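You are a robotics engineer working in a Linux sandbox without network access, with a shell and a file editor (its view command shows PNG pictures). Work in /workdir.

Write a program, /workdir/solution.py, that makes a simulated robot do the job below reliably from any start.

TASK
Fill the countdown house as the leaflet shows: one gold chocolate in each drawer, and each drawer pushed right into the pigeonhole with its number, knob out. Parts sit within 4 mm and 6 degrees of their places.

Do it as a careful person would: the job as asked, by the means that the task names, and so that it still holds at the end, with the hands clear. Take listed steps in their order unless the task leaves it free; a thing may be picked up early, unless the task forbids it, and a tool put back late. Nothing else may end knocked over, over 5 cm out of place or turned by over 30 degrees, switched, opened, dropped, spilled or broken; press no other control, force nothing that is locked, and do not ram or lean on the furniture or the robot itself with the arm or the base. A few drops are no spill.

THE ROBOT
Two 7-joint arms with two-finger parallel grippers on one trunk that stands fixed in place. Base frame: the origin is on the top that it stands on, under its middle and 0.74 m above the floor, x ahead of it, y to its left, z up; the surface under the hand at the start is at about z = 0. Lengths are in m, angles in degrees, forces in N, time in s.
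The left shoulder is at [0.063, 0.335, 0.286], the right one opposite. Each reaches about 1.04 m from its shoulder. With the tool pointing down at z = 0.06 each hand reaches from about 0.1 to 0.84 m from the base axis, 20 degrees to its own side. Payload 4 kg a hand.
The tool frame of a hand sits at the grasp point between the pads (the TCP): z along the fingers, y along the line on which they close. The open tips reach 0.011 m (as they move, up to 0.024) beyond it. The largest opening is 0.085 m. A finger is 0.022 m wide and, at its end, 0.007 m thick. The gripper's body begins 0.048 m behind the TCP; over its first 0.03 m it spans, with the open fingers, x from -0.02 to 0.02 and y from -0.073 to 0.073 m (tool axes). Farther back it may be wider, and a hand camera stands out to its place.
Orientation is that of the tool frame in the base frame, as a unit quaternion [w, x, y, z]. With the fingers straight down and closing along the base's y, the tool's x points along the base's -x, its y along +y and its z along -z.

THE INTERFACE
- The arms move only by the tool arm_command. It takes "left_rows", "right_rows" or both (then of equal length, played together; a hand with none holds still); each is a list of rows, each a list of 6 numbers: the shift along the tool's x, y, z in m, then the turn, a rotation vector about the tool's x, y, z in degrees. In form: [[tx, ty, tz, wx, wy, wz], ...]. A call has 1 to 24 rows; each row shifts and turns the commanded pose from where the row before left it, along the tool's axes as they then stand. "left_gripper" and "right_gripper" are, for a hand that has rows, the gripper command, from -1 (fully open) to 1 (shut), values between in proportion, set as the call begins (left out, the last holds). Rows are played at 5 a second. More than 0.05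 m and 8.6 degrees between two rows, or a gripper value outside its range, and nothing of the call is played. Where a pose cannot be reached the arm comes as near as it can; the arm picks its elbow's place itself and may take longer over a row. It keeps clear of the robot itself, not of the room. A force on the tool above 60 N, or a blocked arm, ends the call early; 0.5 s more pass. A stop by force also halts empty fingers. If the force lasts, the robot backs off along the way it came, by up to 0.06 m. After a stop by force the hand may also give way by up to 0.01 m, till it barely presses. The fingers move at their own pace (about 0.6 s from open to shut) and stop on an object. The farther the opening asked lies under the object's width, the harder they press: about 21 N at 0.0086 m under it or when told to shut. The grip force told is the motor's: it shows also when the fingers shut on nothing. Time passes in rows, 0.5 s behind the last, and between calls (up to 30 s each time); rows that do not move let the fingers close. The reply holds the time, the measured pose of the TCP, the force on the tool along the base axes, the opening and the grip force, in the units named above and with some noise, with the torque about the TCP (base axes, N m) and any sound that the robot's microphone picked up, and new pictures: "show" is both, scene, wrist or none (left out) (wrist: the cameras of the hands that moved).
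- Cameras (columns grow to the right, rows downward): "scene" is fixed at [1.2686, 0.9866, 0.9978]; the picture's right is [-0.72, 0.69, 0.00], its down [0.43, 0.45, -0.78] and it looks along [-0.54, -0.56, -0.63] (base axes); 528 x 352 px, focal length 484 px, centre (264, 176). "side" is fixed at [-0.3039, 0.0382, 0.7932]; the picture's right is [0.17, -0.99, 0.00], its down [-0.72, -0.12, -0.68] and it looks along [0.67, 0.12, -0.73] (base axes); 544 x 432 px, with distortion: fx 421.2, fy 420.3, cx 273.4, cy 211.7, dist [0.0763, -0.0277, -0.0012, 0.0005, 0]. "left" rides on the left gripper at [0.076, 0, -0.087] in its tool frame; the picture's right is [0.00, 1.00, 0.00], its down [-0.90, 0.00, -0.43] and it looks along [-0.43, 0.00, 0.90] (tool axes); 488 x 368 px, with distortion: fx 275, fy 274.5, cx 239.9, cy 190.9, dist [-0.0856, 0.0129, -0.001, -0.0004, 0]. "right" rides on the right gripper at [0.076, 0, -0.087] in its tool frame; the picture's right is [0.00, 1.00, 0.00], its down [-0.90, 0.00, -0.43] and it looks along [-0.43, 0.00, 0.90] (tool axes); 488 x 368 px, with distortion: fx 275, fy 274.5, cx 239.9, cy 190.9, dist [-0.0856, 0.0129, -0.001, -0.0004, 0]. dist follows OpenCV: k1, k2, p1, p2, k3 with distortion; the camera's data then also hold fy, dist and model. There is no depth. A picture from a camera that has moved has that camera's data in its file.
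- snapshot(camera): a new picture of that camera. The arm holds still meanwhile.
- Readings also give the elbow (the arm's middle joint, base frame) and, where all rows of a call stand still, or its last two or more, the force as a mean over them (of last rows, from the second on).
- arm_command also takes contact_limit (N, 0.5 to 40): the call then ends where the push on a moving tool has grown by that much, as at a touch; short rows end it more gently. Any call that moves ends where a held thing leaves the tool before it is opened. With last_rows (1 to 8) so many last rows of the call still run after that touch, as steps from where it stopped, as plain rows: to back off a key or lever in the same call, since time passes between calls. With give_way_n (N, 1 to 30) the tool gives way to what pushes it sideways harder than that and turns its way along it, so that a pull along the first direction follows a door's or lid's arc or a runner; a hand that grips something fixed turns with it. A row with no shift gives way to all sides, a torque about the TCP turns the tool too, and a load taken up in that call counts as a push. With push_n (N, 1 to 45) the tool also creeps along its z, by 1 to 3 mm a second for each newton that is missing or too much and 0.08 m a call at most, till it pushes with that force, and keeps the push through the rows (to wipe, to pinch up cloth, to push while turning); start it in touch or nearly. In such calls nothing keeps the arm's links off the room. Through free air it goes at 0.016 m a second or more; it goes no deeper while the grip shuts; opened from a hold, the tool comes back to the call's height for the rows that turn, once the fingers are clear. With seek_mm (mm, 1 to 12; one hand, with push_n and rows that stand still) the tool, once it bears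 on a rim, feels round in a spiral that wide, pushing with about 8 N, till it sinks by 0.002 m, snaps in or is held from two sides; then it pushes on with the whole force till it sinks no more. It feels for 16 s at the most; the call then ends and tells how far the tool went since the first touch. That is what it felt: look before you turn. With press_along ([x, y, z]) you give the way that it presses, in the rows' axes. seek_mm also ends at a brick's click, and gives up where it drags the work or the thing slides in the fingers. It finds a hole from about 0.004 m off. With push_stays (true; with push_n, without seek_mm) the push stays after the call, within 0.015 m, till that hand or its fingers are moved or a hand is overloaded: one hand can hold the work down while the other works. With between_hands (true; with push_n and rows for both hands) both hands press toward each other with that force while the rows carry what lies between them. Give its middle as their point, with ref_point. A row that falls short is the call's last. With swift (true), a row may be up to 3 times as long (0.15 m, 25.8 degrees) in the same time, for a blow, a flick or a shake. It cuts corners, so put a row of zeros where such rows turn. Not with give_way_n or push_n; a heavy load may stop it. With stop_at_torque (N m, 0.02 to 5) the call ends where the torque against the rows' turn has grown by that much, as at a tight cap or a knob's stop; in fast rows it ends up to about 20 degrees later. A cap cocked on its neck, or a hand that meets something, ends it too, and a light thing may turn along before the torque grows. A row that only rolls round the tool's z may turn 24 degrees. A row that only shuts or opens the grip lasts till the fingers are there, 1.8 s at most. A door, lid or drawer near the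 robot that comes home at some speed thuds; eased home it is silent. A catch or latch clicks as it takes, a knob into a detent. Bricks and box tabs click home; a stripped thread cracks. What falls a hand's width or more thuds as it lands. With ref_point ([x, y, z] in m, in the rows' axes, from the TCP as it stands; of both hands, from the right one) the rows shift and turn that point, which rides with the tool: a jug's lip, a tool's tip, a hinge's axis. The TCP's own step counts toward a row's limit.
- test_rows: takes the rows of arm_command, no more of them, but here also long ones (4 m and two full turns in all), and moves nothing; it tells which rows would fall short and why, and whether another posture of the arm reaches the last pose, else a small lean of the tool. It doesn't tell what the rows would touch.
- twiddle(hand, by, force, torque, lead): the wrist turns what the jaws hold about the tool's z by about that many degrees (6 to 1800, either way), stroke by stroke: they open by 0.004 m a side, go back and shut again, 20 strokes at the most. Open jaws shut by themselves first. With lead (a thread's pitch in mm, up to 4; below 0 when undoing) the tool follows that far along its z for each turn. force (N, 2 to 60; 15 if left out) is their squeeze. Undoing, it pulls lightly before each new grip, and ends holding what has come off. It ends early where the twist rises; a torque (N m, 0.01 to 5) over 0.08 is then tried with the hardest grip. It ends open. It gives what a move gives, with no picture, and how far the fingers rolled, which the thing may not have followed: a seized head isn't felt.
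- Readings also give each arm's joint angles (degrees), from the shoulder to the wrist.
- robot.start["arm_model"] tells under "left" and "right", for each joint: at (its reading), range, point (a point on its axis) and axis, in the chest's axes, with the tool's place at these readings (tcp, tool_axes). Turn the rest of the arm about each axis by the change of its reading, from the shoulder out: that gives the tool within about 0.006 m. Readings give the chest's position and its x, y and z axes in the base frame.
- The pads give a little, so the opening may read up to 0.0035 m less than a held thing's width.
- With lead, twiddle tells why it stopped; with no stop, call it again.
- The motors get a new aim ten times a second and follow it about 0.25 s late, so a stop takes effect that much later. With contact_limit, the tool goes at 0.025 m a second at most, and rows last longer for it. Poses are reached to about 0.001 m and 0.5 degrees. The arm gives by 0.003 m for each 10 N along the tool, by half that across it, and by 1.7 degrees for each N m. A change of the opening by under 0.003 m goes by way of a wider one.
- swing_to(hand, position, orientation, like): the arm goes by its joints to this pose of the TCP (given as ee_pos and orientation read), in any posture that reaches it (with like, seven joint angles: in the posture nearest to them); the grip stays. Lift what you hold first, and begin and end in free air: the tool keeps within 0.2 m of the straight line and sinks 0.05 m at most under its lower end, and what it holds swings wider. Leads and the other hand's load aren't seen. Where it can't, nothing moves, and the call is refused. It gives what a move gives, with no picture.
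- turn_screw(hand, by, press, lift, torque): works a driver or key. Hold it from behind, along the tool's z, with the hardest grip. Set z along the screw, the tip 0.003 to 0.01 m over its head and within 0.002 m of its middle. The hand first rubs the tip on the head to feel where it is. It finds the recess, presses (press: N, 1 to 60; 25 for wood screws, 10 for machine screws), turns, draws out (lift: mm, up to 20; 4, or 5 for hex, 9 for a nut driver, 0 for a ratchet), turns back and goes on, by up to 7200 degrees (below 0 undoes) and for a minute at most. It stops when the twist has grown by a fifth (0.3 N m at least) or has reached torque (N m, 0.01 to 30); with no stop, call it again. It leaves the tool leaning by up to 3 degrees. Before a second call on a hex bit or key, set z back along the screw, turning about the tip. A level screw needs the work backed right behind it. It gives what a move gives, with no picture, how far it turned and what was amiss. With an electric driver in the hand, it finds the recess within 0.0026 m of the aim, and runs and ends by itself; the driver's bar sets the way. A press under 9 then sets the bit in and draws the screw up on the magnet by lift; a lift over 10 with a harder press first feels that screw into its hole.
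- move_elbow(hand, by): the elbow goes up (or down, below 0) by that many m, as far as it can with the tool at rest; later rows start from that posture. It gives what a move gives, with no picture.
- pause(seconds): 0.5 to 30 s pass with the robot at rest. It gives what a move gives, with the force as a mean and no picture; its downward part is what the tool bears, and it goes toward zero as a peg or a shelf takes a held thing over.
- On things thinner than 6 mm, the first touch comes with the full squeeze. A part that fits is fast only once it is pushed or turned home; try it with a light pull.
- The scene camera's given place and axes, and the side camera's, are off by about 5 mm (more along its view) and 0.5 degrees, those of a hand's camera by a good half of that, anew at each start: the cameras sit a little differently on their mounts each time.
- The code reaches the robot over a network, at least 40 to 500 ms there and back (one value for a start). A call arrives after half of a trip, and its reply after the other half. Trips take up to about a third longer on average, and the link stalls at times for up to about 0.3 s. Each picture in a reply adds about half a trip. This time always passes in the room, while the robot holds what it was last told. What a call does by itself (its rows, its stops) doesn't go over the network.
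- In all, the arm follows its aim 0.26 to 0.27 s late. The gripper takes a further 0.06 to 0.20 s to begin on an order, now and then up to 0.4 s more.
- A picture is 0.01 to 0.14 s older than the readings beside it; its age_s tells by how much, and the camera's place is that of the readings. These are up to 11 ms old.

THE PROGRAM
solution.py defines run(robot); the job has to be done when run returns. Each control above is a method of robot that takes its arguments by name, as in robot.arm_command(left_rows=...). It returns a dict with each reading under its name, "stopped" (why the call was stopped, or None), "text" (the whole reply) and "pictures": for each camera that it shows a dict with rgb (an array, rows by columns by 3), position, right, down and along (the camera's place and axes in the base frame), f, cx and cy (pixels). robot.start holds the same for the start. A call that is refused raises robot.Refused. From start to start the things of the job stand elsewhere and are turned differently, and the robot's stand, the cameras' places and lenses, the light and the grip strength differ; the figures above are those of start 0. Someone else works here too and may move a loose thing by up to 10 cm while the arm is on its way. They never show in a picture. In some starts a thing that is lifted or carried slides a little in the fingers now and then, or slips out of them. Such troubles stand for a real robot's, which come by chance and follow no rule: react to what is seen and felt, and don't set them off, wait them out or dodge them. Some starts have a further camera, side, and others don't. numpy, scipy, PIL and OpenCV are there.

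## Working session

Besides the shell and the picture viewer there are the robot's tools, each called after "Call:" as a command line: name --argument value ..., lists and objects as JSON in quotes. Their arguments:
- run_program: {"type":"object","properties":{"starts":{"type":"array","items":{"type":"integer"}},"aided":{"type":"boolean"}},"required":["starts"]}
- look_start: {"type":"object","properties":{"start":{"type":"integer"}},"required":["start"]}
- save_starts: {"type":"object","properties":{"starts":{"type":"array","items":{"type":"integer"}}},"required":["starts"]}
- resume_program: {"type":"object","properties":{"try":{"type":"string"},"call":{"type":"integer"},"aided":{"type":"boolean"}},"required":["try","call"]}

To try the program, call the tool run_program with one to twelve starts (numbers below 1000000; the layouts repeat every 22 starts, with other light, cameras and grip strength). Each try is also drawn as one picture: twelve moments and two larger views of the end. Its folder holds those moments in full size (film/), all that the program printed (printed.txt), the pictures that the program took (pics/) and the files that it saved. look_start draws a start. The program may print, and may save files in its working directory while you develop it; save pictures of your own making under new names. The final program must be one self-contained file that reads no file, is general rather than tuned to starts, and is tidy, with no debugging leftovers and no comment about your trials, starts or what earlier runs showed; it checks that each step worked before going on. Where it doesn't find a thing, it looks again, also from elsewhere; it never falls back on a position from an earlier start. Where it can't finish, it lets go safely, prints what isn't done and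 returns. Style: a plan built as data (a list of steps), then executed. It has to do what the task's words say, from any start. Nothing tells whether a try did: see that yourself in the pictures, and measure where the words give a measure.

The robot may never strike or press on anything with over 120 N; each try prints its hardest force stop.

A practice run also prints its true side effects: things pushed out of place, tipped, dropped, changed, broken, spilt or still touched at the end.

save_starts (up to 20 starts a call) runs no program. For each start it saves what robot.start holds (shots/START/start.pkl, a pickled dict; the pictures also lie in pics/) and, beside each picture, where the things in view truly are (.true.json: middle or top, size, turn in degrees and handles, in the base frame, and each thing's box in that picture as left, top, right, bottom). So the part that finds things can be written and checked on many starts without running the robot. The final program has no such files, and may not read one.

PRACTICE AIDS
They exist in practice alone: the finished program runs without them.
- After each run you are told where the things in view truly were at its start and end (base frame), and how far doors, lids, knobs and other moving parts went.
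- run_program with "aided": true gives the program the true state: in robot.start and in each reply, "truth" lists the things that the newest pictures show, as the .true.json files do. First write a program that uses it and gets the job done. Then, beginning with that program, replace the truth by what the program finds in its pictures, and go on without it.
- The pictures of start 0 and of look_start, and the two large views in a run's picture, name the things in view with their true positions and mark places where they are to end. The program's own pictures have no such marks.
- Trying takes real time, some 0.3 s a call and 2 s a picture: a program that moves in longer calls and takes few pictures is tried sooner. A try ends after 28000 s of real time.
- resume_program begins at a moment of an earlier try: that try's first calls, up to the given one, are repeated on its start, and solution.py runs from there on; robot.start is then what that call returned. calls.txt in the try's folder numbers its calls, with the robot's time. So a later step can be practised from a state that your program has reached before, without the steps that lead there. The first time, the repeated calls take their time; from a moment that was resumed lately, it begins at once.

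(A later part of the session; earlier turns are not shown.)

```bash
cd /workdir; cat src/p1_geometry.py src/p2_things.py
```

```text
"""Fill the countdown house: a chocolate into each drawer, each drawer into its pigeonhole.

Lengths are in metres and angles in degrees. Poses are 4 x 4 matrices in the base frame.
The house and the drawers have x to the right, y away from their front and z up.
"""
import itertools
from collections import Counter
from contextlib import contextmanager, suppress
from dataclasses import dataclass, replace
from typing import Callable

import cv2
import numpy as np
from scipy.spatial.transform import Rotation

MM = 0.001
UP = np.array([0.0, 0.0, 1.0])
HANDS = ("left", "right")


# ---------------------------------------------------------------- geometry

def turn(x=0.0, y=0.0, z=0.0):
    """The pose that turns by a rotation vector."""
    pose = np.eye(4)
    pose[:3, :3] = cv2.Rodrigues(np.radians([x, y, z], dtype=float))[0]
    return pose


def shift(x=0.0, y=0.0, z=0.0):
    pose = np.eye(4)
    pose[:3, 3] = x, y, z
    return pose


def nudge(six):
    """The pose of a shift in millimetres and a turn in degrees."""
    return shift(*np.asarray(six[:3]) * MM) @ turn(*six[3:])


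def six_of(pose):
    return np.r_[pose[:3, 3] / MM, turn_between(np.eye(4), pose)]


def on_table(x, y, yaw):
    return shift(x, y) @ turn(z=yaw)


def inverse(pose):
    out = np.eye(4)
    out[:3, :3] = pose[:3, :3].T
    out[:3, 3] = -pose[:3, :3].T @ pose[:3, 3]
    return out


def apply(pose, points):
    return np.asarray(points) @ pose[:3, :3].T + pose[:3, 3]


def yaw_of(pose):
    return np.degrees(np.arctan2(pose[1, 0], pose[0, 0]))


def levelled(pose, point=(0, 0, 0)):
    """The pose set upright on the table, with this point of it kept over the same place."""
    return on_table(*apply(pose, point)[:2], yaw_of(pose)) @ shift(-point[0], -point[1])


def tilt_of(direction):
    """The angle between a direction and the vertical."""
    return np.degrees(np.arccos(np.clip(direction[2], -1, 1)))


def turn_between(a, b):
    """The rotation vector from pose a to pose b, in a's axes."""
    return Rotation.from_matrix(a[:3, :3].T @ b[:3, :3]).as_rotvec(degrees=True)


def apart(a, b):
    """Distance and angle between two poses."""
    return np.linalg.norm(a[:3, 3] - b[:3, 3]), np.linalg.norm(turn_between(a, b))


def blend(a, b, part):
    out = a @ turn(*turn_between(a, b) * part)
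    out[:3, 3] = a[:3, 3] + (b[:3, 3] - a[:3, 3]) * part
    return out


def wrap(angle):
    return (angle + 180.0) % 360.0 - 180.0


def unit(vectors):
    return vectors / (np.linalg.norm(vectors, axis=-1, keepdims=True) + 1e-12)


def raised(pose, height):
    return shift(z=height) @ pose


def spun(pose, middle, angle, axis=UP):
    """The pose turned about a line through its point `middle`."""
    pivot = apply(pose, middle)
    return shift(*pivot) @ turn(*axis * angle) @ shift(*-pivot) @ pose


def between(poses, stride=0.04, angle=8.0):
    """Poses in small steps along straight lines through these, without the first."""
    steps = []
    for a, b in zip(poses, poses[1:]):
        count = int(np.ceil(max(*np.divide(apart(a, b), (stride, angle)), 1e-6)))
        steps += [blend(a, b, (k + 1) / count) for k in range(count)]
    return steps


class Blocks:
    """Boxes, each with its pose and its half sizes."""

    def __init__(self, poses=np.zeros((0, 4, 4)), halves=np.zeros((0, 3))):
        self.poses, self.halves = poses, halves

    def __add__(self, other):
        return Blocks(np.vstack([self.poses, other.poses]), np.vstack([self.halves, other.halves]))

    def at(self, poses):
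        """These boxes moved to a pose, or to each of several."""
        poses = np.reshape(poses, (-1, 1, 4, 4))
        return Blocks((poses @ self.poses).reshape(-1, 4, 4), np.tile(self.halves, (len(poses), 1)))

    def grown(self, margin):
        return Blocks(self.poses, self.halves + margin)

    def corners(self):
        local = self.halves[:, None] * list(itertools.product((-1, 1), repeat=3))
        return local @ self.poses[:, :3, :3].transpose(0, 2, 1) + self.poses[:, None, :3, 3]

    def local(self, points):
        return (np.reshape(points, (1, -1, 3)) - self.poses[:, None, :3, 3]) @ self.poses[:, :3, :3]

    def contain(self, points):
        return (np.abs(self.local(points)) <= self.halves[:, None]).all(axis=2).any(axis=0)

    def hide(self, points, eye):
        """Which of the points lie behind or in a box, seen from `eye`."""
        start, half = self.local(eye), self.halves[:, None] - 0.1 * MM
        way = self.local(points) - start
        way[np.abs(way) < 1e-9] = 1e-9
        one, two = (-half - start) / way, (half - start) / way
        enter, leave = np.minimum(one, two).max(axis=2), np.maximum(one, two).min(axis=2)
        return ((enter < leave) & (enter < 1) & (leave > 0)).any(axis=0)

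    def gap(self, other, far=0.03):
        """The least gap between these boxes and the others, up to `far`; below 0 they overlap."""
        over = np.abs(other.local(self.poses[:, :3, 3])) - other.halves[:, None]
        j, i = np.nonzero(over.max(axis=2) < np.linalg.norm(self.halves, axis=1) + far)
        a, b = self.poses[i, :3, :3], other.poses[j, :3, :3]
        faces = [turned.transpose(0, 2, 1) for turned in (a, b)]
        crossed = np.cross(faces[0][:, :, None], faces[1][:, None]).reshape(-1, 9, 3)
        axes = unit(np.concatenate(faces + [crossed + 1e-6], axis=1))
        offset = (other.poses[j] - self.poses[i])[:, :3, 3:]
        gaps = (np.abs(axes @ offset) - np.abs(axes @ a) @ self.halves[i, :, None]
                - np.abs(axes @ b) @ other.halves[j, :, None])
        return gaps.max(axis=1).min(initial=far)


def boxes(*ranges, frame=np.eye(4)):
    """Blocks from their x, y and z ranges in millimetres, in the axes of `frame`."""
    ranges = np.array(ranges, float) * MM
    return Blocks(np.array([frame @ shift(*middle) for middle in ranges.mean(axis=2)]),
                  np.ptp(ranges, axis=2) / 2)


def post(radius, height):
    """An upright eight-sided block, with its sizes in millimetres."""
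    ranges = (-radius, radius), (-0.414 * radius, 0.414 * radius), (0, height)
    return sum((boxes(ranges, frame=turn(z=angle)) for angle in range(0, 180, 45)), Blocks())


def rod(a, b, radius):
    """A square block round the line from a to b."""
    along = unit(np.subtract(b, a))
    across = unit(np.cross(along, (0.1, 0.9, 0.2)))
    pose = shift(*np.add(a, b) / 2)
    pose[:3, :3] = np.array([across, np.cross(along, across), along]).T
    return Blocks(pose[None], np.array([[radius, radius, np.linalg.norm(np.subtract(b, a)) / 2]]))


NOTHING = Blocks()


# ---------------------------------------------------------------- the things

# The leaflet's order, which is that of the numbers on drawers and pigeonholes.
COLOURS = ("red", "orange", "yellow", "green", "teal", "blue", "purple", "pink")

# Ranges of: hue from, hue to, least and most saturation, least brightness.
PAINT = {
    "red": [(-6, 15, 0.36, 1, 0.10)], "orange": [(17, 38, 0.45, 1, 0.15)],
    "yellow": [(40, 66, 0.38, 1, 0.15)], "green": [(102, 138, 0.29, 1, 0.06)],
    "teal": [(155, 198, 0.27, 1, 0.06)], "blue": [(205, 240, 0.25, 1, 0.07)],
    "purple": [(250, 300, 0.20, 1, 0.06)],
    "pink": [(-36, -3, 0.15, 0.62, 0.22), (-40, -17, 0.3, 1, 0.10)],
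    "gold": [(24, 54, 0.45, 1, 0.12)], "wood": [(24, 54, 0.22, 0.66, 0.18)],
    "navy": [(180, 250, 0.10, 1, 0.04)], "white": [(-180, 180, 0, 0.22, 0.50)],
    "table": [(66, 160, 0.10, 0.29, 0.20)],
}
TABLE_TINT = np.array([0.885, 1, 0.83], np.float32)     # the colours are balanced on the table


def chain(*corners):
    return list(zip(corners, corners[1:]))


def mirrored(edges):
    return list(edges) + [tuple((-x, y, z) for x, y, z in edge) for edge in edges]


def grid(xs, ys, zs, frame=np.eye(4)):
    return apply(frame, np.array(list(itertools.product(xs, ys, zs)), float) * MM)


class Shape:
    """A thing's blocks, points along its edges, and points of known paint on its surface."""

    def __init__(self, blocks, middle, edges, spacing, painted):
        self.blocks, self.painted, self.middle = blocks, painted, np.array(middle) * MM
        points, ways = [], []
        for a, b in np.array(edges, float) * MM:
            count = max(1, int(np.linalg.norm(b - a) / (spacing * MM)))
            points += [a + (b - a) * (k + 1) / (count + 1) for k in range(count)]
            ways += [unit(b - a)] * count
        self.points, self.ways = np.array(points), np.array(ways)

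    def edges(self, eye):
        """The edge points that show from `eye`, and the directions of their edges."""
        seen = ~self.blocks.hide(self.points, eye)
        return self.points[seen], self.ways[seen]

    def paints(self, eye):
        return [(paint, points[~self.blocks.hide(points, eye)]) for paint, points in self.painted]

    def lowest(self, pose):
        return self.blocks.at(pose).corners()[..., 2].min()

    def resting(self, pose, floor=0.0):
        """The pose moved up or down till the thing touches the floor."""
        return raised(pose, floor - self.lowest(pose))


class Chocolate(Shape):
    """A cylinder with a dome: its edges are its outline and the rim of its base."""

    PROFILE = np.array([(11.7, 0), (11.9, 11), (11.4, 12.6), (10.5, 14), (9.3, 15.5), (7.8, 17),
                        (6.1, 18.3), (4.3, 19.5), (1.8, 20.7)]) * MM        # radii and heights
    CIRCLE = np.array([turn(z=angle)[:3, 0] for angle in range(0, 360, 10)])

    def __init__(self):
        self.middle = np.array([0, 0, 10]) * MM
        self.painted = [("gold", self.CIRCLE[::3] * 8.5 * MM + self.middle)]
        self.blocks = post(11.1, 14) + boxes(((-7, 7), (-7, 7), (14, 21)))

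    def edges(self, eye):
        ray = unit(self.middle - eye)
        across = unit(np.cross(ray, (1.0, 0.01, 0.0)))
        outward = self.CIRCLE[:, :1] * across + self.CIRCLE[:, 1:2] * np.cross(ray, across)
        rings = unit(outward * (1, 1, 0))[:, None] * self.PROFILE[:, :1] + UP * self.PROFILE[:, 1:]
        outermost = (rings * outward[:, None]).sum(axis=2).argmax(axis=1)
        rim = self.CIRCLE[(self.CIRCLE @ ray < -0.2) & (ray[2] > 0.2)]
        return (np.vstack([rings[np.arange(len(rings)), outermost], rim * self.PROFILE[0, 0]]),
                np.vstack([np.cross(ray, outward), np.cross(UP, rim)]))

    def paints(self, eye):
        return self.painted

    def lowest(self, pose):
        radii, heights = self.PROFILE.T
        return pose[2, 3] + (heights * pose[2, 2] - radii * np.hypot(*pose[2, :2])).min()

    def width_at(self, height):
        return 2 * np.interp(height, self.PROFILE[:, 1], self.PROFILE[:, 0])

    def height_at(self, width):
        return np.interp(width / 2, *self.PROFILE[:0:-1].T)


# A drawer's origin is the middle of its front's lower edge.
DRAWER_WIDTH, DRAWER_LENGTH, KNOB_WIDTH = 50 * MM, 57 * MM, 14 * MM
INSIDE = np.array([22.2, 25.6]) * MM        # from its middle to its walls
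CHOCOLATE_PLACE = shift(0, 28.5 * MM, 3.5 * MM)


def drawer_shape(colour):
    out, inner, top, rim = 24.8, 22.2, 40.3, 36.4
    blocks = boxes(((-out, out), (0, 2.8), (0, top)), ((-out, out), (54.1, 56.9), (0, rim)),
                   ((-out, -inner), (0, 56.9), (0, rim)), ((inner, out), (0, 56.9), (0, rim)),
                   ((-out, out), (0, 56.9), (0, 3.2)), ((-6.5, 6.5), (-18, 0), (8.5, 21.5)))
    edges = [((-out, y, z), (out, y, z)) for y, z in ((0, top), (0, 0), (56.9, rim), (56.9, 0))]
    edges += [((-inner, y, z), (inner, y, z)) for y, z in ((2.8, top), (54.1, rim), (54.1, 3.2))]
    edges += mirrored(chain((out, 5, rim), (out, 56.9, rim), (out, 56.9, 0), (out, 0, 0),
                            (out, 0, top)) + [((inner, 5, rim), (inner, 54.1, rim))])
    body = np.vstack([grid((-23.5, 23.5), (8, 22, 36, 50), (rim,)),
                      grid((-15, 0, 15), (1.5,), (top,)), grid((-15, 0, 15), (55.5,), (rim,)),
                      grid((-out, -inner, inner, out), (9, 29, 48), (9, 28)),
                      grid((-17, 17), (0, 2.8, 54.1, 56.9), (9, 28)),
                      grid((-17, 17), (9, 29, 48), (0,))])
    knob = np.vstack([grid((-3, 3), (-10, -14), (8.5, 21.5)), grid((-3, 3), (-18,), (12, 18)),
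                      grid((-6.5, 6.5), (-10, -14), (12, 18))])
    return Shape(blocks, (0, 28.5, 19), edges, 5, [(colour, body), ("wood", knob)])


# The house's origin is the middle of its plinth's underside.
HOUSE_FRONT, HOLE_PITCH, HOLE_FLOORS, HOLE_HEIGHT = -50.5, 58, (85, 35), 45


def pigeonhole(colour):
    """Where a drawer sits in the house when it is right in."""
    row, column = divmod(COLOURS.index(colour), 4)
    return shift((column - 1.5) * HOLE_PITCH * MM, HOUSE_FRONT * MM, HOLE_FLOORS[row] * MM)


def in_hole(hole, out, up=0.0):
    """A drawer that stands so many millimetres out of a pigeonhole and above its floor."""
    return hole @ shift(0, -out * MM, up * MM)


def protrusion(hole, drawer):
    return -(inverse(hole) @ drawer)[1, 3] / MM


def house_shape():
    front, back, ridge, slope, eaves = HOUSE_FRONT, 12.4, 216.7, 0.63, 131.2
    blocks = boxes(((-132.7, 132.7), (front - 0.5, 53.4), (0, 34.8)),
                   ((-118.5, 118.5), (front - 0.7, back), (80, 84.7)),
                   ((-118.5, 118.5), (front, back), (129.3, 135)),
                   ((-118.5, 118.5), (back - 5, back), (35, 135)),
                   ((-80, 80), (front, back), (135, 160)), ((-40, 40), (front, back), (160, 186)))
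    edges, roof = [], []
    for wall in np.arange(-2, 3) * HOLE_PITCH:
        blocks += boxes(((wall - 2.8, wall + 2.8), (front, back), (35, 130)))
        edges += [((wall + side, front, z + 2), (wall + side, front, z + HOLE_HEIGHT))
                  for side in (-2.85, 2.85) for z in HOLE_FLOORS]
    for middle in (np.arange(4) - 1.5) * HOLE_PITCH:
        edges += [((middle - 27, front - y, z), (middle + 27, front - y, z))
                  for y, z in ((0.8, 80), (0.8, 84.7), (0, 129.3), (0, 135))]
    for side in (-1, 1):
        frame = shift(z=ridge * MM) @ turn(y=side * np.degrees(np.arctan(slope)))
        blocks += boxes(((0, side * 155), (front - 3.3, back + 2), (-5, 0)), frame=frame)
        roof.append(grid(side * np.linspace(10, 145, 7), (front + 4, -19, back - 4), (0,), frame))
    low = ridge - eaves * slope
    edges += mirrored(chain((0, front - 3.3, ridge), (eaves, front - 3.3, low),
                            (eaves, back + 2, low), (0, back + 2, ridge))
                      + [((0, front - 3.3, ridge - 6), (128, front - 3.3, ridge - 6 - 128 * slope))]
                      + chain((0, front - 0.5, 0), (132.7, front - 0.5, 0), (132.7, front - 0.5, 34.8),
                              (132.7, 53.4, 34.8), (0, 53.4, 34.8)))
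    wood = np.vstack([grid(np.linspace(-120, 120, 7), (front - 0.5, 53.4), (10, 25)),
                      grid(np.linspace(-120, 120, 7), (30, 45), (35,)),
                      grid((-133, 133), (-35, 0, 35), (10, 25)),
                      grid((-119, 119), (-35, 0), (55, 100))])
    gable = np.vstack([grid((-75, 75), (front,), (141, 150)), grid((-45, 45), (front,), (160,)),
                       grid((-20, 20), (front,), (183,))])
    return Shape(blocks, (0, -18, 100), edges, 9,
                 [("red", np.vstack(roof)), ("wood", wood), ("navy", gable)])


def leaflet_shape():
    """A card that leans back on a foot; its origin is the middle of its lower edge."""
    lean = turn(x=-30)
    corners = grid((-210, 210), (0,), (0, 297), lean)[[0, 1, 3, 2, 0]] / MM
    margin = np.vstack([grid((-204, 204), (0,), np.linspace(15, 285, 10), lean),
                        grid(np.linspace(-190, 190, 10), (0,), (4, 292), lean)])
    plan = grid(np.linspace(105, 185, 5), (0,), (25, 35), lean)
    blocks = (boxes(((-210, 210), (0, 25), (12, 297)), frame=lean)
              + boxes(((-210, 210), (20, 184), (0, 25)), ((-210, 210), (90, 184), (0, 140))))
    return Shape(blocks, (0, 75, 130), chain(*corners), 15, [("white", margin), ("red", plan)])


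TRAY_FLOOR = 4 * MM
CHOCOLATE = Chocolate()
SHAPES = {colour: drawer_shape(colour) for colour in COLOURS}
DRAWER = SHAPES["red"]
SHAPES.update(house=house_shape(), leaflet=leaflet_shape(), chocolate=CHOCOLATE)
# How things can come to lie after a fall.
UPRIGHT = [np.eye(4)]
TIPPED_DRAWER = [DRAWER.resting(pose) for pose in (turn(y=90), turn(y=-90), turn(x=-90), turn(x=184),
                                                   turn(x=131))]
TIPPED_CHOCOLATE = [CHOCOLATE.resting(turn(x=angle)) for angle in (90, 126)]

# The hand, in its tool frame.
CAMERA = shift(0.076, 0, -0.0866) @ turn(y=-25.5) @ turn(z=90)
HAND_BODY = boxes(((-58, -30), (-24, 24), (-120, -79)), ((64, 100), (-17, 17), (-114, -80)),
                  ((30, 82), (-48, 48), (-170, -138)), ((-38, 38), (-38, 38), (-170, -92)))


def fingertip(opening):
    """How far the fingertips reach beyond the tool point."""
    return np.sqrt(0.057 ** 2 - (opening / 2 - 0.005) ** 2) - 0.0326


def fingers(opening):
    tip, pad = fingertip(opening) / MM, opening / 2 / MM
    ranges = [((-11, 11), (pad, pad + 7), (tip - 37, tip)),
              ((-7.5, 7.5), (pad + 7, pad + 13), (tip - 37, tip - 6)),
              ((-14, 14), (pad, pad + 17), (tip - 50, tip - 37)),
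              ((-15, 15), (pad / 2, pad + 31), (tip - 62, tip - 43)),
              ((-18, 18), (0, pad / 2 + 52), (-56, -44)),
              ((-20, 20), (0, pad / 4 + 63), (-92, -56))]
    return boxes(*[(x, np.multiply(side, y), z) for x, y, z in ranges for side in (-1, 1)])
```

```bash
cd /workdir; cat src/p3_vision.py
```

```text
# ---------------------------------------------------------------- pictures

def camera_pose(picture):
    pose = shift(*picture["position"])
    axes = np.array([picture["right"], picture["down"], picture["along"]], float).T
    pose[:3, :3] = Rotation.from_matrix(axes).as_matrix()
    return pose


class View:
    """A picture and its camera. `mount` corrects the camera's given place."""

    def __init__(self, picture, mount=np.eye(4), opening=None):
        self.given = camera_pose(picture)
        self.pose = self.given @ mount
        self.doubt = 0.008 if opening is None else 0.0      # a fixed camera is placed roughly
        self.focal = np.array([picture["f"], picture.get("fy", picture["f"])], float)
        self.centre = np.array([picture["cx"], picture["cy"]], float)
        self.lens = np.array(picture.get("dist", np.zeros(5)), float)
        self.image = cv2.GaussianBlur(np.asarray(picture["rgb"], np.float32), (0, 0), 0.6)
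        self.hsv = cv2.cvtColor(self.image / 255, cv2.COLOR_RGB2HSV)
        table = self.image[self.matching("table")]
        if len(table) > 5000:
            tint = np.median(table, axis=0)
            self.hsv = cv2.cvtColor(self.image * (TABLE_TINT * tint[1] / tint / 255), cv2.COLOR_RGB2HSV)
        self.cache = {}
        clear = np.zeros(self.image.shape[:2], np.uint8)
        clear[3:-3, 3:-3] = 1
        for corners in fingers(opening).corners() if opening is not None else ():
            pixels = self.pixels(apply(inverse(CAMERA @ mount), corners))
            outline = cv2.convexHull(pixels.round().astype(np.int32))
            cv2.fillConvexPoly(clear, outline, 0)
            cv2.polylines(clear, [outline], True, 0, 9)
        self.clear = clear.astype(np.float32)

    @property
    def eye(self):
        return self.pose[:3, 3]

    def pixels(self, points):
        """Project points given in the camera's axes."""
        flat = np.clip(points[..., :2] / np.maximum(points[..., 2:], 1e-3), -1.4, 1.4)
        x, y = flat[..., 0], flat[..., 1]
        k1, k2, p1, p2, k3 = self.lens
        r2 = x * x + y * y
        gain = 1 + r2 * (k1 + r2 * (k2 + r2 * k3))
        bent = np.stack([x * gain + 2 * p1 * x * y + p2 * (r2 + 2 * x * x),
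                         y * gain + p1 * (r2 + 2 * y * y) + 2 * p2 * x * y], axis=-1)
        return bent * self.focal + self.centre

    def project(self, points):
        return self.pixels(apply(inverse(self.pose), points))

    def at_height(self, pixels, height):
        """Where the rays through these pixels meet a level plane."""
        pixels = (np.reshape(pixels, (-1, 1, 2)) - self.centre) / self.focal
        flat = cv2.undistortPoints(pixels, np.eye(3), self.lens)[:, 0]
        rays = np.c_[flat, np.ones(len(flat))] @ self.pose[:3, :3].T
        return self.eye + rays * ((height - self.eye[2]) / np.minimum(rays[:, 2:], -1e-3))

    def scale(self, point):
        """Pixels per metre at a point."""
        return self.focal[0] / max(apply(inverse(self.pose), point)[2], 0.02)

    @staticmethod
    def read(image, pixels):
        columns = np.clip(np.rint(pixels[..., 0]), 0, image.shape[1] - 1).astype(int)
        rows = np.clip(np.rint(pixels[..., 1]), 0, image.shape[0] - 1).astype(int)
        return image[rows, columns]

    def shows(self, points, hiders=NOTHING):
        """Which of the points lie in the picture, clear of the fingers and of these blocks."""
        return (self.read(self.clear, self.project(points)) > 0) & ~hiders.hide(points, self.eye)

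    def matching(self, name):
        hue, saturation, value = np.moveaxis(self.hsv, -1, 0)
        return np.any([((hue - low) % 360 <= high - low) & (value >= light)
                       & (saturation >= least) & (saturation <= most)
                       for low, high, least, most, light in PAINT[name]], axis=0)

    def paint(self, name):
        if name not in self.cache:
            allowed = self.clear - self.paint("table") if name == "white" else self.clear
            self.cache[name] = allowed * self.matching(name)
        return self.cache[name]

    def patches(self, name, height):
        """Outline, middle and area of each patch of a paint, taken to lie at this height."""
        mask = cv2.morphologyEx(self.paint(name), cv2.MORPH_CLOSE, np.ones((3, 3))).astype(np.uint8)
        for outline in cv2.findContours(mask, cv2.RETR_EXTERNAL, cv2.CHAIN_APPROX_SIMPLE)[0]:
            moments = cv2.moments(cv2.convexHull(outline))
            if moments["m00"] >= 12:
                pixel = np.array([moments["m10"], moments["m01"]]) / moments["m00"]
                middle = self.at_height(pixel, height)[0]
                if np.linalg.norm(middle[:2]) < 1.15:
                    yield outline, middle, cv2.contourArea(outline) / self.scale(middle) ** 2

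    def blobs(self, name, height, least, most):
        """Middles of the patches of a paint with an area in this range, largest first."""
        found = [(area, middle) for _, middle, area in self.patches(name, height) if least <= area <= most]
        return [middle for _, middle in sorted(found, key=lambda blob: -blob[0])]

    def discs(self, name, height, least, most):
        """Middles of the round patches of a paint with a radius in this range, even where they touch."""
        mask, found = np.zeros(self.clear.shape, np.uint8), []
        for outline, _, area in self.patches(name, height):
            single = area < np.pi * most ** 2
            cv2.drawContours(mask, [cv2.convexHull(outline) if single else outline], 0, 1, cv2.FILLED)
        depth = cv2.GaussianBlur(cv2.distanceTransform(mask, cv2.DIST_L2, 5), (0, 0), 0.7)
        peaks = np.argwhere((depth > 1.5) & (depth >= cv2.dilate(depth, np.ones((5, 5)))))
        for row, column in sorted(peaks, key=lambda peak: -depth[tuple(peak)]):
            middle = self.at_height((column, row), height)[0]
            if (least <= (depth[row, column] + 0.5) / self.scale(middle) <= most
                    and all(np.linalg.norm(middle - other) > 2 * least for other in found)):
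                found.append(middle)
        return found

    def edge_maps(self, blur):
        """How strong an edge is at each pixel, for eight directions of its normal."""
        level = max(0, int(round(2 * np.log2(max(blur, 0.7) / 0.7))))
        if level not in self.cache:
            sigma = 0.7 * 2 ** (level / 2)
            smooth = cv2.GaussianBlur(np.sqrt(self.image + 10), (0, 0), sigma)
            gx, gy = (cv2.Sobel(smooth, cv2.CV_32F, *way) * np.float32((sigma + 0.5) / 8)
                      for way in ((1, 0), (0, 1)))
            xx, xy, yy = (np.einsum("ijk,ijk->ij", a, b) for a, b in ((gx, gx), (gx, gy), (gy, gy)))
            across = [np.sqrt(np.abs(xx * np.cos(a) ** 2 + xy * np.sin(2 * a) + yy * np.sin(a) ** 2),
                              dtype=np.float32) for a in np.arange(8) * np.pi / 8]
            maps = np.maximum(np.array(across) - np.roll(across, 4, axis=0), 0)
            self.cache[level] = maps / (maps + 0.8) * self.clear
        return self.cache[level]

    def edge_strengths(self, pixels, normals, blur):
        maps = self.edge_maps(blur)
        way = np.rint(np.arctan2(normals[:, 1], normals[:, 0]) / np.pi * 8).astype(int) % 8
        pixels = np.clip(np.rint(pixels), 0, (maps.shape[2] - 1, maps.shape[1] - 1)).astype(int)
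        return maps[way, pixels[..., 1], pixels[..., 0]]

    def normals(self, points, ways):
        pixels = self.project(points)
        along = unit(self.project(points + ways * MM) - pixels)
        return pixels, along[:, ::-1] * (1, -1)

    def nearest_edges(self, pixels, normals, reach):
        """The offset along each normal to a strong edge close by, and that edge's strength."""
        offsets = np.arange(-reach - 1, reach + 1.01, 0.25)
        profile = 0
        for aside in (-1.5, 0, 1.5):
            line = (pixels + normals[:, ::-1] * (aside, -aside))[:, None]
            line = (line + normals[:, None] * offsets[:, None]).astype(np.float32)
            profile = profile + cv2.remap(self.image, line[..., 0], line[..., 1], cv2.INTER_CUBIC,
                                          borderMode=cv2.BORDER_REPLICATE) / 3
        slope = np.linalg.norm(profile[:, 4:] - profile[:, :-4], axis=-1)
        before, here, after, offsets = slope[:, :-2], slope[:, 1:-1], slope[:, 2:], offsets[3:-3]
        merit = ((here >= before) & (here > after)) * here * np.exp(-(offsets / reach) ** 2)
        best = np.arange(len(merit)), merit.argmax(axis=1)
        bend = np.minimum(before[best] - 2 * here[best] + after[best], -1e-6)
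        found = offsets[best[1]] + 0.125 * np.clip((before[best] - after[best]) / bend, -1, 1)
        return found, here[best] * (merit[best] > 0)


# ---------------------------------------------------------------- fitting shapes to pictures

LEVEL = (20, 20, 0, 0, 0, 20)       # how freely a pose may change, in mm and degrees
FREE = (20, 20, 20, 20, 20, 20)
FAINT = 4.0                         # the weakest edge that counts, in grey levels per pixel


class Sighting:
    """A shape's edge points at a pose, paired with the edges that a picture shows there."""

    def __init__(self, view, shape, pose, reach, hiders=NOTHING):
        points, ways = shape.edges(apply(inverse(pose), view.eye))
        seen = view.shows(apply(pose, points), hiders)
        self.view, self.points, self.share = view, points[seen], seen.mean()
        self.pixels = self.normals = np.zeros((0, 2))
        self.offsets = self.weights = np.zeros(0)
        if seen.any():
            self.pixels, self.normals = view.normals(apply(pose, self.points),
                                                     ways[seen] @ pose[:3, :3].T)
            self.offsets, strength = view.nearest_edges(self.pixels, self.normals, reach)
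            self.weights = (strength > FAINT) * np.minimum(strength / 20, 1)

    def misfit(self, pose, camera):
        pixels = self.view.pixels(apply(inverse(camera) @ pose, self.points))
        return (((pixels - self.pixels) * self.normals).sum(axis=1) - self.offsets) * self.weights

    def support(self):
        """The share of the edge points in sight that have an edge right at them."""
        return ((np.abs(self.offsets) < 1.0) & (self.weights > 0)).sum() / max(len(self.points), 8)


def solve(misfit, values, freedom):
    """Robust least squares; `freedom` tells how far from zero each value is likely to be."""
    values, freedom = np.array(values, float), np.array(freedom, float)
    free = np.flatnonzero(freedom)
    errors = misfit(values)
    slopes = np.array([(misfit(values + step) - errors) / 0.01
                       for step in np.eye(len(values))[free] * 0.01]).T
    prior, change = 1 / freedom[free] ** 2, np.zeros(len(free))
    for width in (3.0, 1.5, 0.8, 0.5, 0.5):
        weighted = slopes.T / (1 + ((errors + slopes @ change) / width) ** 2)
        change = -np.linalg.solve(weighted @ slopes + np.diag(prior),
                                  weighted @ errors + prior * values[free])
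    values[free] += change
    return values


def refine(view, shape, pose, hiders=NOTHING, freedom=LEVEL, pivot=None, guess=None):
    """Move a pose, in the axes of `pivot`, till the shape's edges lie on those of the picture."""
    pivot = shift(*pose[:3, 3]) if pivot is None else pivot

    def moved(six):
        return pivot @ nudge(six) @ inverse(pivot) @ pose

    six = np.zeros(6) if guess is None else six_of(inverse(pivot) @ guess @ inverse(pose) @ pivot)
    for reach in (3, 2, 1.5, 1.5):
        sighting = Sighting(view, shape, moved(six), reach, hiders)
        if len(sighting.points) < 8:
            break
        six = solve(lambda values: sighting.misfit(moved(values), view.pose), six, freedom)
    return moved(six)


def paint_counts(view, shape, pose, moves, hiders=NOTHING):
    """For each paint of a shape and each move of it, how many points have it and how many show."""
    counts = []
    for name, points in shape.paints(apply(inverse(pose), view.eye)):
        points = apply(pose, points)
        pixels = view.project(points[~hiders.hide(points, view.eye)] + moves[:, None])
        counts.append([view.read(image, pixels).sum(axis=1) for image in (view.paint(name), view.clear)])
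    return np.swapaxes(counts, 0, 1)


def paint_merit(hits, seen):
    shares = (hits + 1) / (seen + 2.5)
    return 0.7 * shares[0] + 0.3 * shares[1:].sum(axis=0)


def best_move(view, shape, pose, step, count, hiders=NOTHING, plane=np.eye(4), paint=1.4):
    """Slide a pose over a grid in the x and y of `plane`; the best score and the pose that has it."""
    moves = grid(*[np.arange(-count, count + 1) * step / MM] * 2, (0,)) @ plane[:3, :3].T
    points, ways = shape.edges(apply(inverse(pose), view.eye))
    thin = max(1, len(points) // 70)
    points, ways = apply(pose, points[::thin]), ways[::thin] @ pose[:3, :3].T
    strengths = view.edge_strengths(view.project(points + moves[:, None]), view.normals(points, ways)[1],
                                    0.45 * step * view.scale(pose[:3, 3]))
    scores = (2 * strengths.mean(axis=1)
              + paint * paint_merit(*paint_counts(view, shape, pose, moves, hiders)))
    return scores.max(), shift(*moves[scores.argmax()]) @ pose


class Find:
    """A pose of a shape, and how well a picture bears it out."""

    def __init__(self, view, shape, pose, hiders=NOTHING):
        sighting = Sighting(view, shape, pose, 1.5, hiders)
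        self.pose, self.share, self.support = pose, sighting.share, sighting.support()
        hits, seen = paint_counts(view, shape, pose, np.zeros((1, 3)), hiders)[..., 0]
        self.paint = hits.sum() / max(seen.sum(), 4)
        self.merit = self.support + paint_merit(hits, seen)

    def holds(self, support=0.65, share=0.6):
        return self.support >= support and self.share >= share and self.paint >= 0.55


def search(view, shape, poses, step, count, spin, hiders=NOTHING, keep=4):
    """The best find near any of these poses, which lie `spin` degrees apart."""
    rough = sorted((best_move(view, shape, pose, step, count, hiders) for pose in poses),
                   key=lambda tried: -tried[0])
    kept = []
    for _, pose in rough:
        if len(kept) < keep and all(apart(pose, other)[1] > 2.5 * spin for other in kept):
            kept.append(pose)
    finds = []
    for pose in kept:
        for part in (0.4, 0.16):
            pose = max((best_move(view, shape, spun(pose, shape.middle, k * part * spin), part * step,
                                  2, hiders) for k in (-1, 0, 1)), key=lambda tried: tried[0])[1]
        finds.append(Find(view, shape, refine(view, shape, pose, hiders), hiders))
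    return max(finds, key=lambda find: find.merit)


def all_round(place, middle, spin, rest=np.eye(4)):
    """Poses that put the point `middle` of a thing resting so over a place, at every yaw."""
    x, y, _ = apply(rest, middle)
    return [on_table(*place[:2], yaw) @ shift(-x, -y) @ rest for yaw in range(0, 360, spin)]


def best_of(finds, *limits):
    finds = [find for find in finds if find.holds(*limits)]
    return max(finds, key=lambda find: find.merit) if finds else None


# The height and area of a large thing's red patch, and the point of the thing below it.
LANDMARKS = {"house": (0.17, 0.0035, 0.05, (0, -0.018, 0)),
             "leaflet": (0.03, 0.0008, 0.008, (0.145, 0.018, 0))}


def find_landmark(view, name, hiders=NOTHING):
    height, least, most, middle = LANDMARKS[name]
    finds = [search(view, SHAPES[name], all_round(place, middle, 6), 0.011, 6, 6, hiders)
             for place in view.blobs("red", height, least, most)[:4]]
    return best_of(finds, 0.5, 0.45)


def find_drawer(view, colour, rests, hiders):
    finds = [search(view, SHAPES[colour], all_round(place, DRAWER.middle, 10, rest), 0.004, 3, 10, hiders)
             for place in view.blobs(colour, 0.024, 0.0005, 0.008)[:3]
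             if not hiders.hide(place, view.eye)[0] for rest in rests]
    return best_of(finds)


def find_again(view, name, pose, hiders=NOTHING, turns=(0,)):
    """The best find close to where a thing was last seen."""
    step, spin = (0.004, 8) if name in COLOURS else (0.008, 3)
    poses = [spun(pose, SHAPES[name].middle, angle + k * spin) for angle in turns for k in (-1, 0, 1)]
    return search(view, SHAPES[name], poses, step, 4, spin, hiders, len(turns))


def find_unplaced(view, shape, pose, hiders):
    """The best find close to a pose, for a camera whose place along its view is in doubt."""
    starts = [shift(*view.pose[:3, 2] * depth * MM) @ pose for depth in (0, -5, 5, -10, 10)]
    return max((Find(view, shape, refine(view, shape, start, hiders, (20, 20, 20, 0, 0, 20)), hiders)
                for start in starts), key=lambda find: find.support)


def find_held(view, shape, pose, tool):
    """A thing in the fingers, which may have slid and turned a little between the pads."""
    pads = tool @ shift(z=0.015) @ turn(x=90)
    freedom, angles = (4, 4, 2, 3, 3, 6), range(-12, 13, 3)
    if shape is CHOCOLATE:
        freedom, angles = (2.5, 2.5, 1, 0, 0, 0), (0,)
    rough = sorted((best_move(view, shape, pads @ turn(z=angle) @ inverse(pads) @ pose, 0.0015, 4,
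                              plane=pads, paint=0) for angle in angles), key=lambda tried: -tried[0])
    finds = [Find(view, shape, refine(view, shape, pose, NOTHING, freedom, pads, guess))
             for guess in [pose] + [guess for _, guess in rough[:4]]]
    return max(finds, key=lambda find: find.support - np.dot(apart(find.pose, pose), (8, 0.004)))


def find_chocolate(view, place, hiders):
    """The chocolate over a place: upright, unless a close picture fits it far better lying."""
    pose = best_move(view, CHOCOLATE, shift(*place), 0.0015, 4, hiders)[1]
    finds = [Find(view, CHOCOLATE, refine(view, CHOCOLATE, pose, hiders, (20, 20, 0, 0, 0, 0)), hiders)]
    if finds[0].support < 0.88 and finds[0].share > 0.9 and view.scale(place) > 1100:
        finds += [search(view, CHOCOLATE, all_round(place, CHOCOLATE.middle, 20, raised(rest, place[2])),
                         0.0015, 3, 20, hiders, 3) for rest in TIPPED_CHOCOLATE]
    return max(finds, key=lambda find: find.support + 0.1 * (find is finds[0]))


class Contents:
    """What a picture shows in a drawer: a chocolate glints, and its outline tells its place."""

    def __init__(self, view, drawer, hiders=NOTHING):
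        window = view.clear.copy()
        for height in (35, 41):
            mouth = view.project(grid((-20.5, 20.5), (4.5, 52.5), (height,), drawer))[[0, 1, 3, 2]]
            window *= cv2.fillConvexPoly(np.zeros_like(window), mouth.round().astype(np.int32), 1)

        def shown(points):
            return view.read(window, view.project(points)) * ~hiders.hide(points, view.eye).reshape(
                points.shape[:-1])

        middle = drawer @ CHOCOLATE_PLACE
        moves = grid(np.arange(-10, 10.1), np.arange(-13, 13.1), (0,)) @ drawer[:3, :3].T
        domes = apply(middle, UP * 0.018) + moves
        self.share = shown(domes).mean()
        shade = np.log(view.image[..., 1] + 25)
        size = 2 * int(0.006 * view.scale(drawer[:3, 3])) + 1
        glints = cv2.morphologyEx(shade, cv2.MORPH_TOPHAT, np.ones((size, size))) * window
        self.glint = glints.max()
        spot = view.at_height(cv2.minMaxLoc(glints)[3], domes[0, 2])
        moves = moves[np.argsort(np.linalg.norm(domes - spot, axis=1))[:200]]
        points, ways = CHOCOLATE.edges(apply(inverse(middle), view.eye))
        points = apply(middle, points)
        normals = view.normals(points, ways @ drawer[:3, :3].T)[1]
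        seen = shown(points + moves[:, None])
        strengths = view.edge_strengths(view.project(points + moves[:, None]), normals, 0.7)
        scores = (strengths * seen).sum(axis=1) / (seen.sum(axis=1) + 4)
        self.outline = scores.max()
        self.pose = inverse(drawer) @ shift(*moves[scores >= 0.95 * scores.max()].mean(axis=0)) @ middle
        slant = tilt_of(unit(view.eye - middle[:3, 3]))
        self.doubt = (1 + (slant / 15) ** 2) / view.scale(middle[:3, 3]) / max(self.share, 0.1) ** 2
        self.full = self.share > 0.6 and self.glint > 0.7 and self.outline > 0.26
        self.empty = self.share > 0.9 and self.glint < 0.5


def find_chocolates(view, hiders=NOTHING):
    """Poses of the loose chocolates in sight, on the tray or on the table."""
    poses = []
    for place in view.discs("gold", 0.014, 0.008, 0.015):
        around = view.project(grid((-20, 0, 20), (-20, 0, 20), (0,)) + place * (1, 1, 0))
        white, table = (view.read(view.paint(name), around).sum() for name in ("white", "table"))
        if white + table >= 3 and not hiders.hide(place, view.eye)[0]:
            find = find_chocolate(view, np.r_[place[:2], TRAY_FLOOR * (white >= table)], hiders)
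            if find.holds(0.6, 0.7):
                poses.append(find.pose)
    return poses


def find_protrusion(view, colour, house, hiders=NOTHING):
    """By how many millimetres a drawer stands out of its pigeonhole; None if it isn't seen there."""
    hole, hiders = house @ pigeonhole(colour), hiders + SHAPES["house"].blocks.at(house)
    finds = {out: Find(view, SHAPES[colour], in_hole(hole, out), hiders) for out in range(-1, 42)}
    out = max(finds, key=lambda out: finds[out].merit)
    return out if finds[out].holds(0.6, 0.1) else None


def calibrate(seen):
    """A hand camera's place on its mount, from (view, name, pose, hiders) of things on the table."""
    start = {name: levelled(pose) for _, name, pose, _ in seen}
    views = list(dict.fromkeys(view for view, *_ in seen))
    freedom = (4, 4, 8, 0.4, 0.4, 0.4) + (1, 1, 1, 0.1, 0.1, 0.1) * len(views) + LEVEL * len(start)
    values = np.zeros(len(freedom))

    def placed(values):
        mount, *moves = map(nudge, values.reshape(-1, 6))
        return ({view: view.given @ mount @ move for view, move in zip(views, moves)},
                {name: start[name] @ move for name, move in zip(start, moves[len(views):])})

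    def misfit(values):
        cameras, poses = placed(values)
        return np.concatenate([sighting.misfit(poses[name], cameras[sighting.view])
                               for name, sighting in sightings])

    for _ in range(3):
        sightings = [(name, Sighting(view, SHAPES[name], pose, 1.5, hiders))
                     for view, name, pose, hiders in seen]
        values = solve(misfit, solve(misfit, values, freedom), freedom)
        cameras, poses = placed(values)
        for view in views:
            view.pose = cameras[view]
        seen = [(view, name, poses[name], hiders) for view, name, _, hiders in seen]
    return nudge(values[:6])
```

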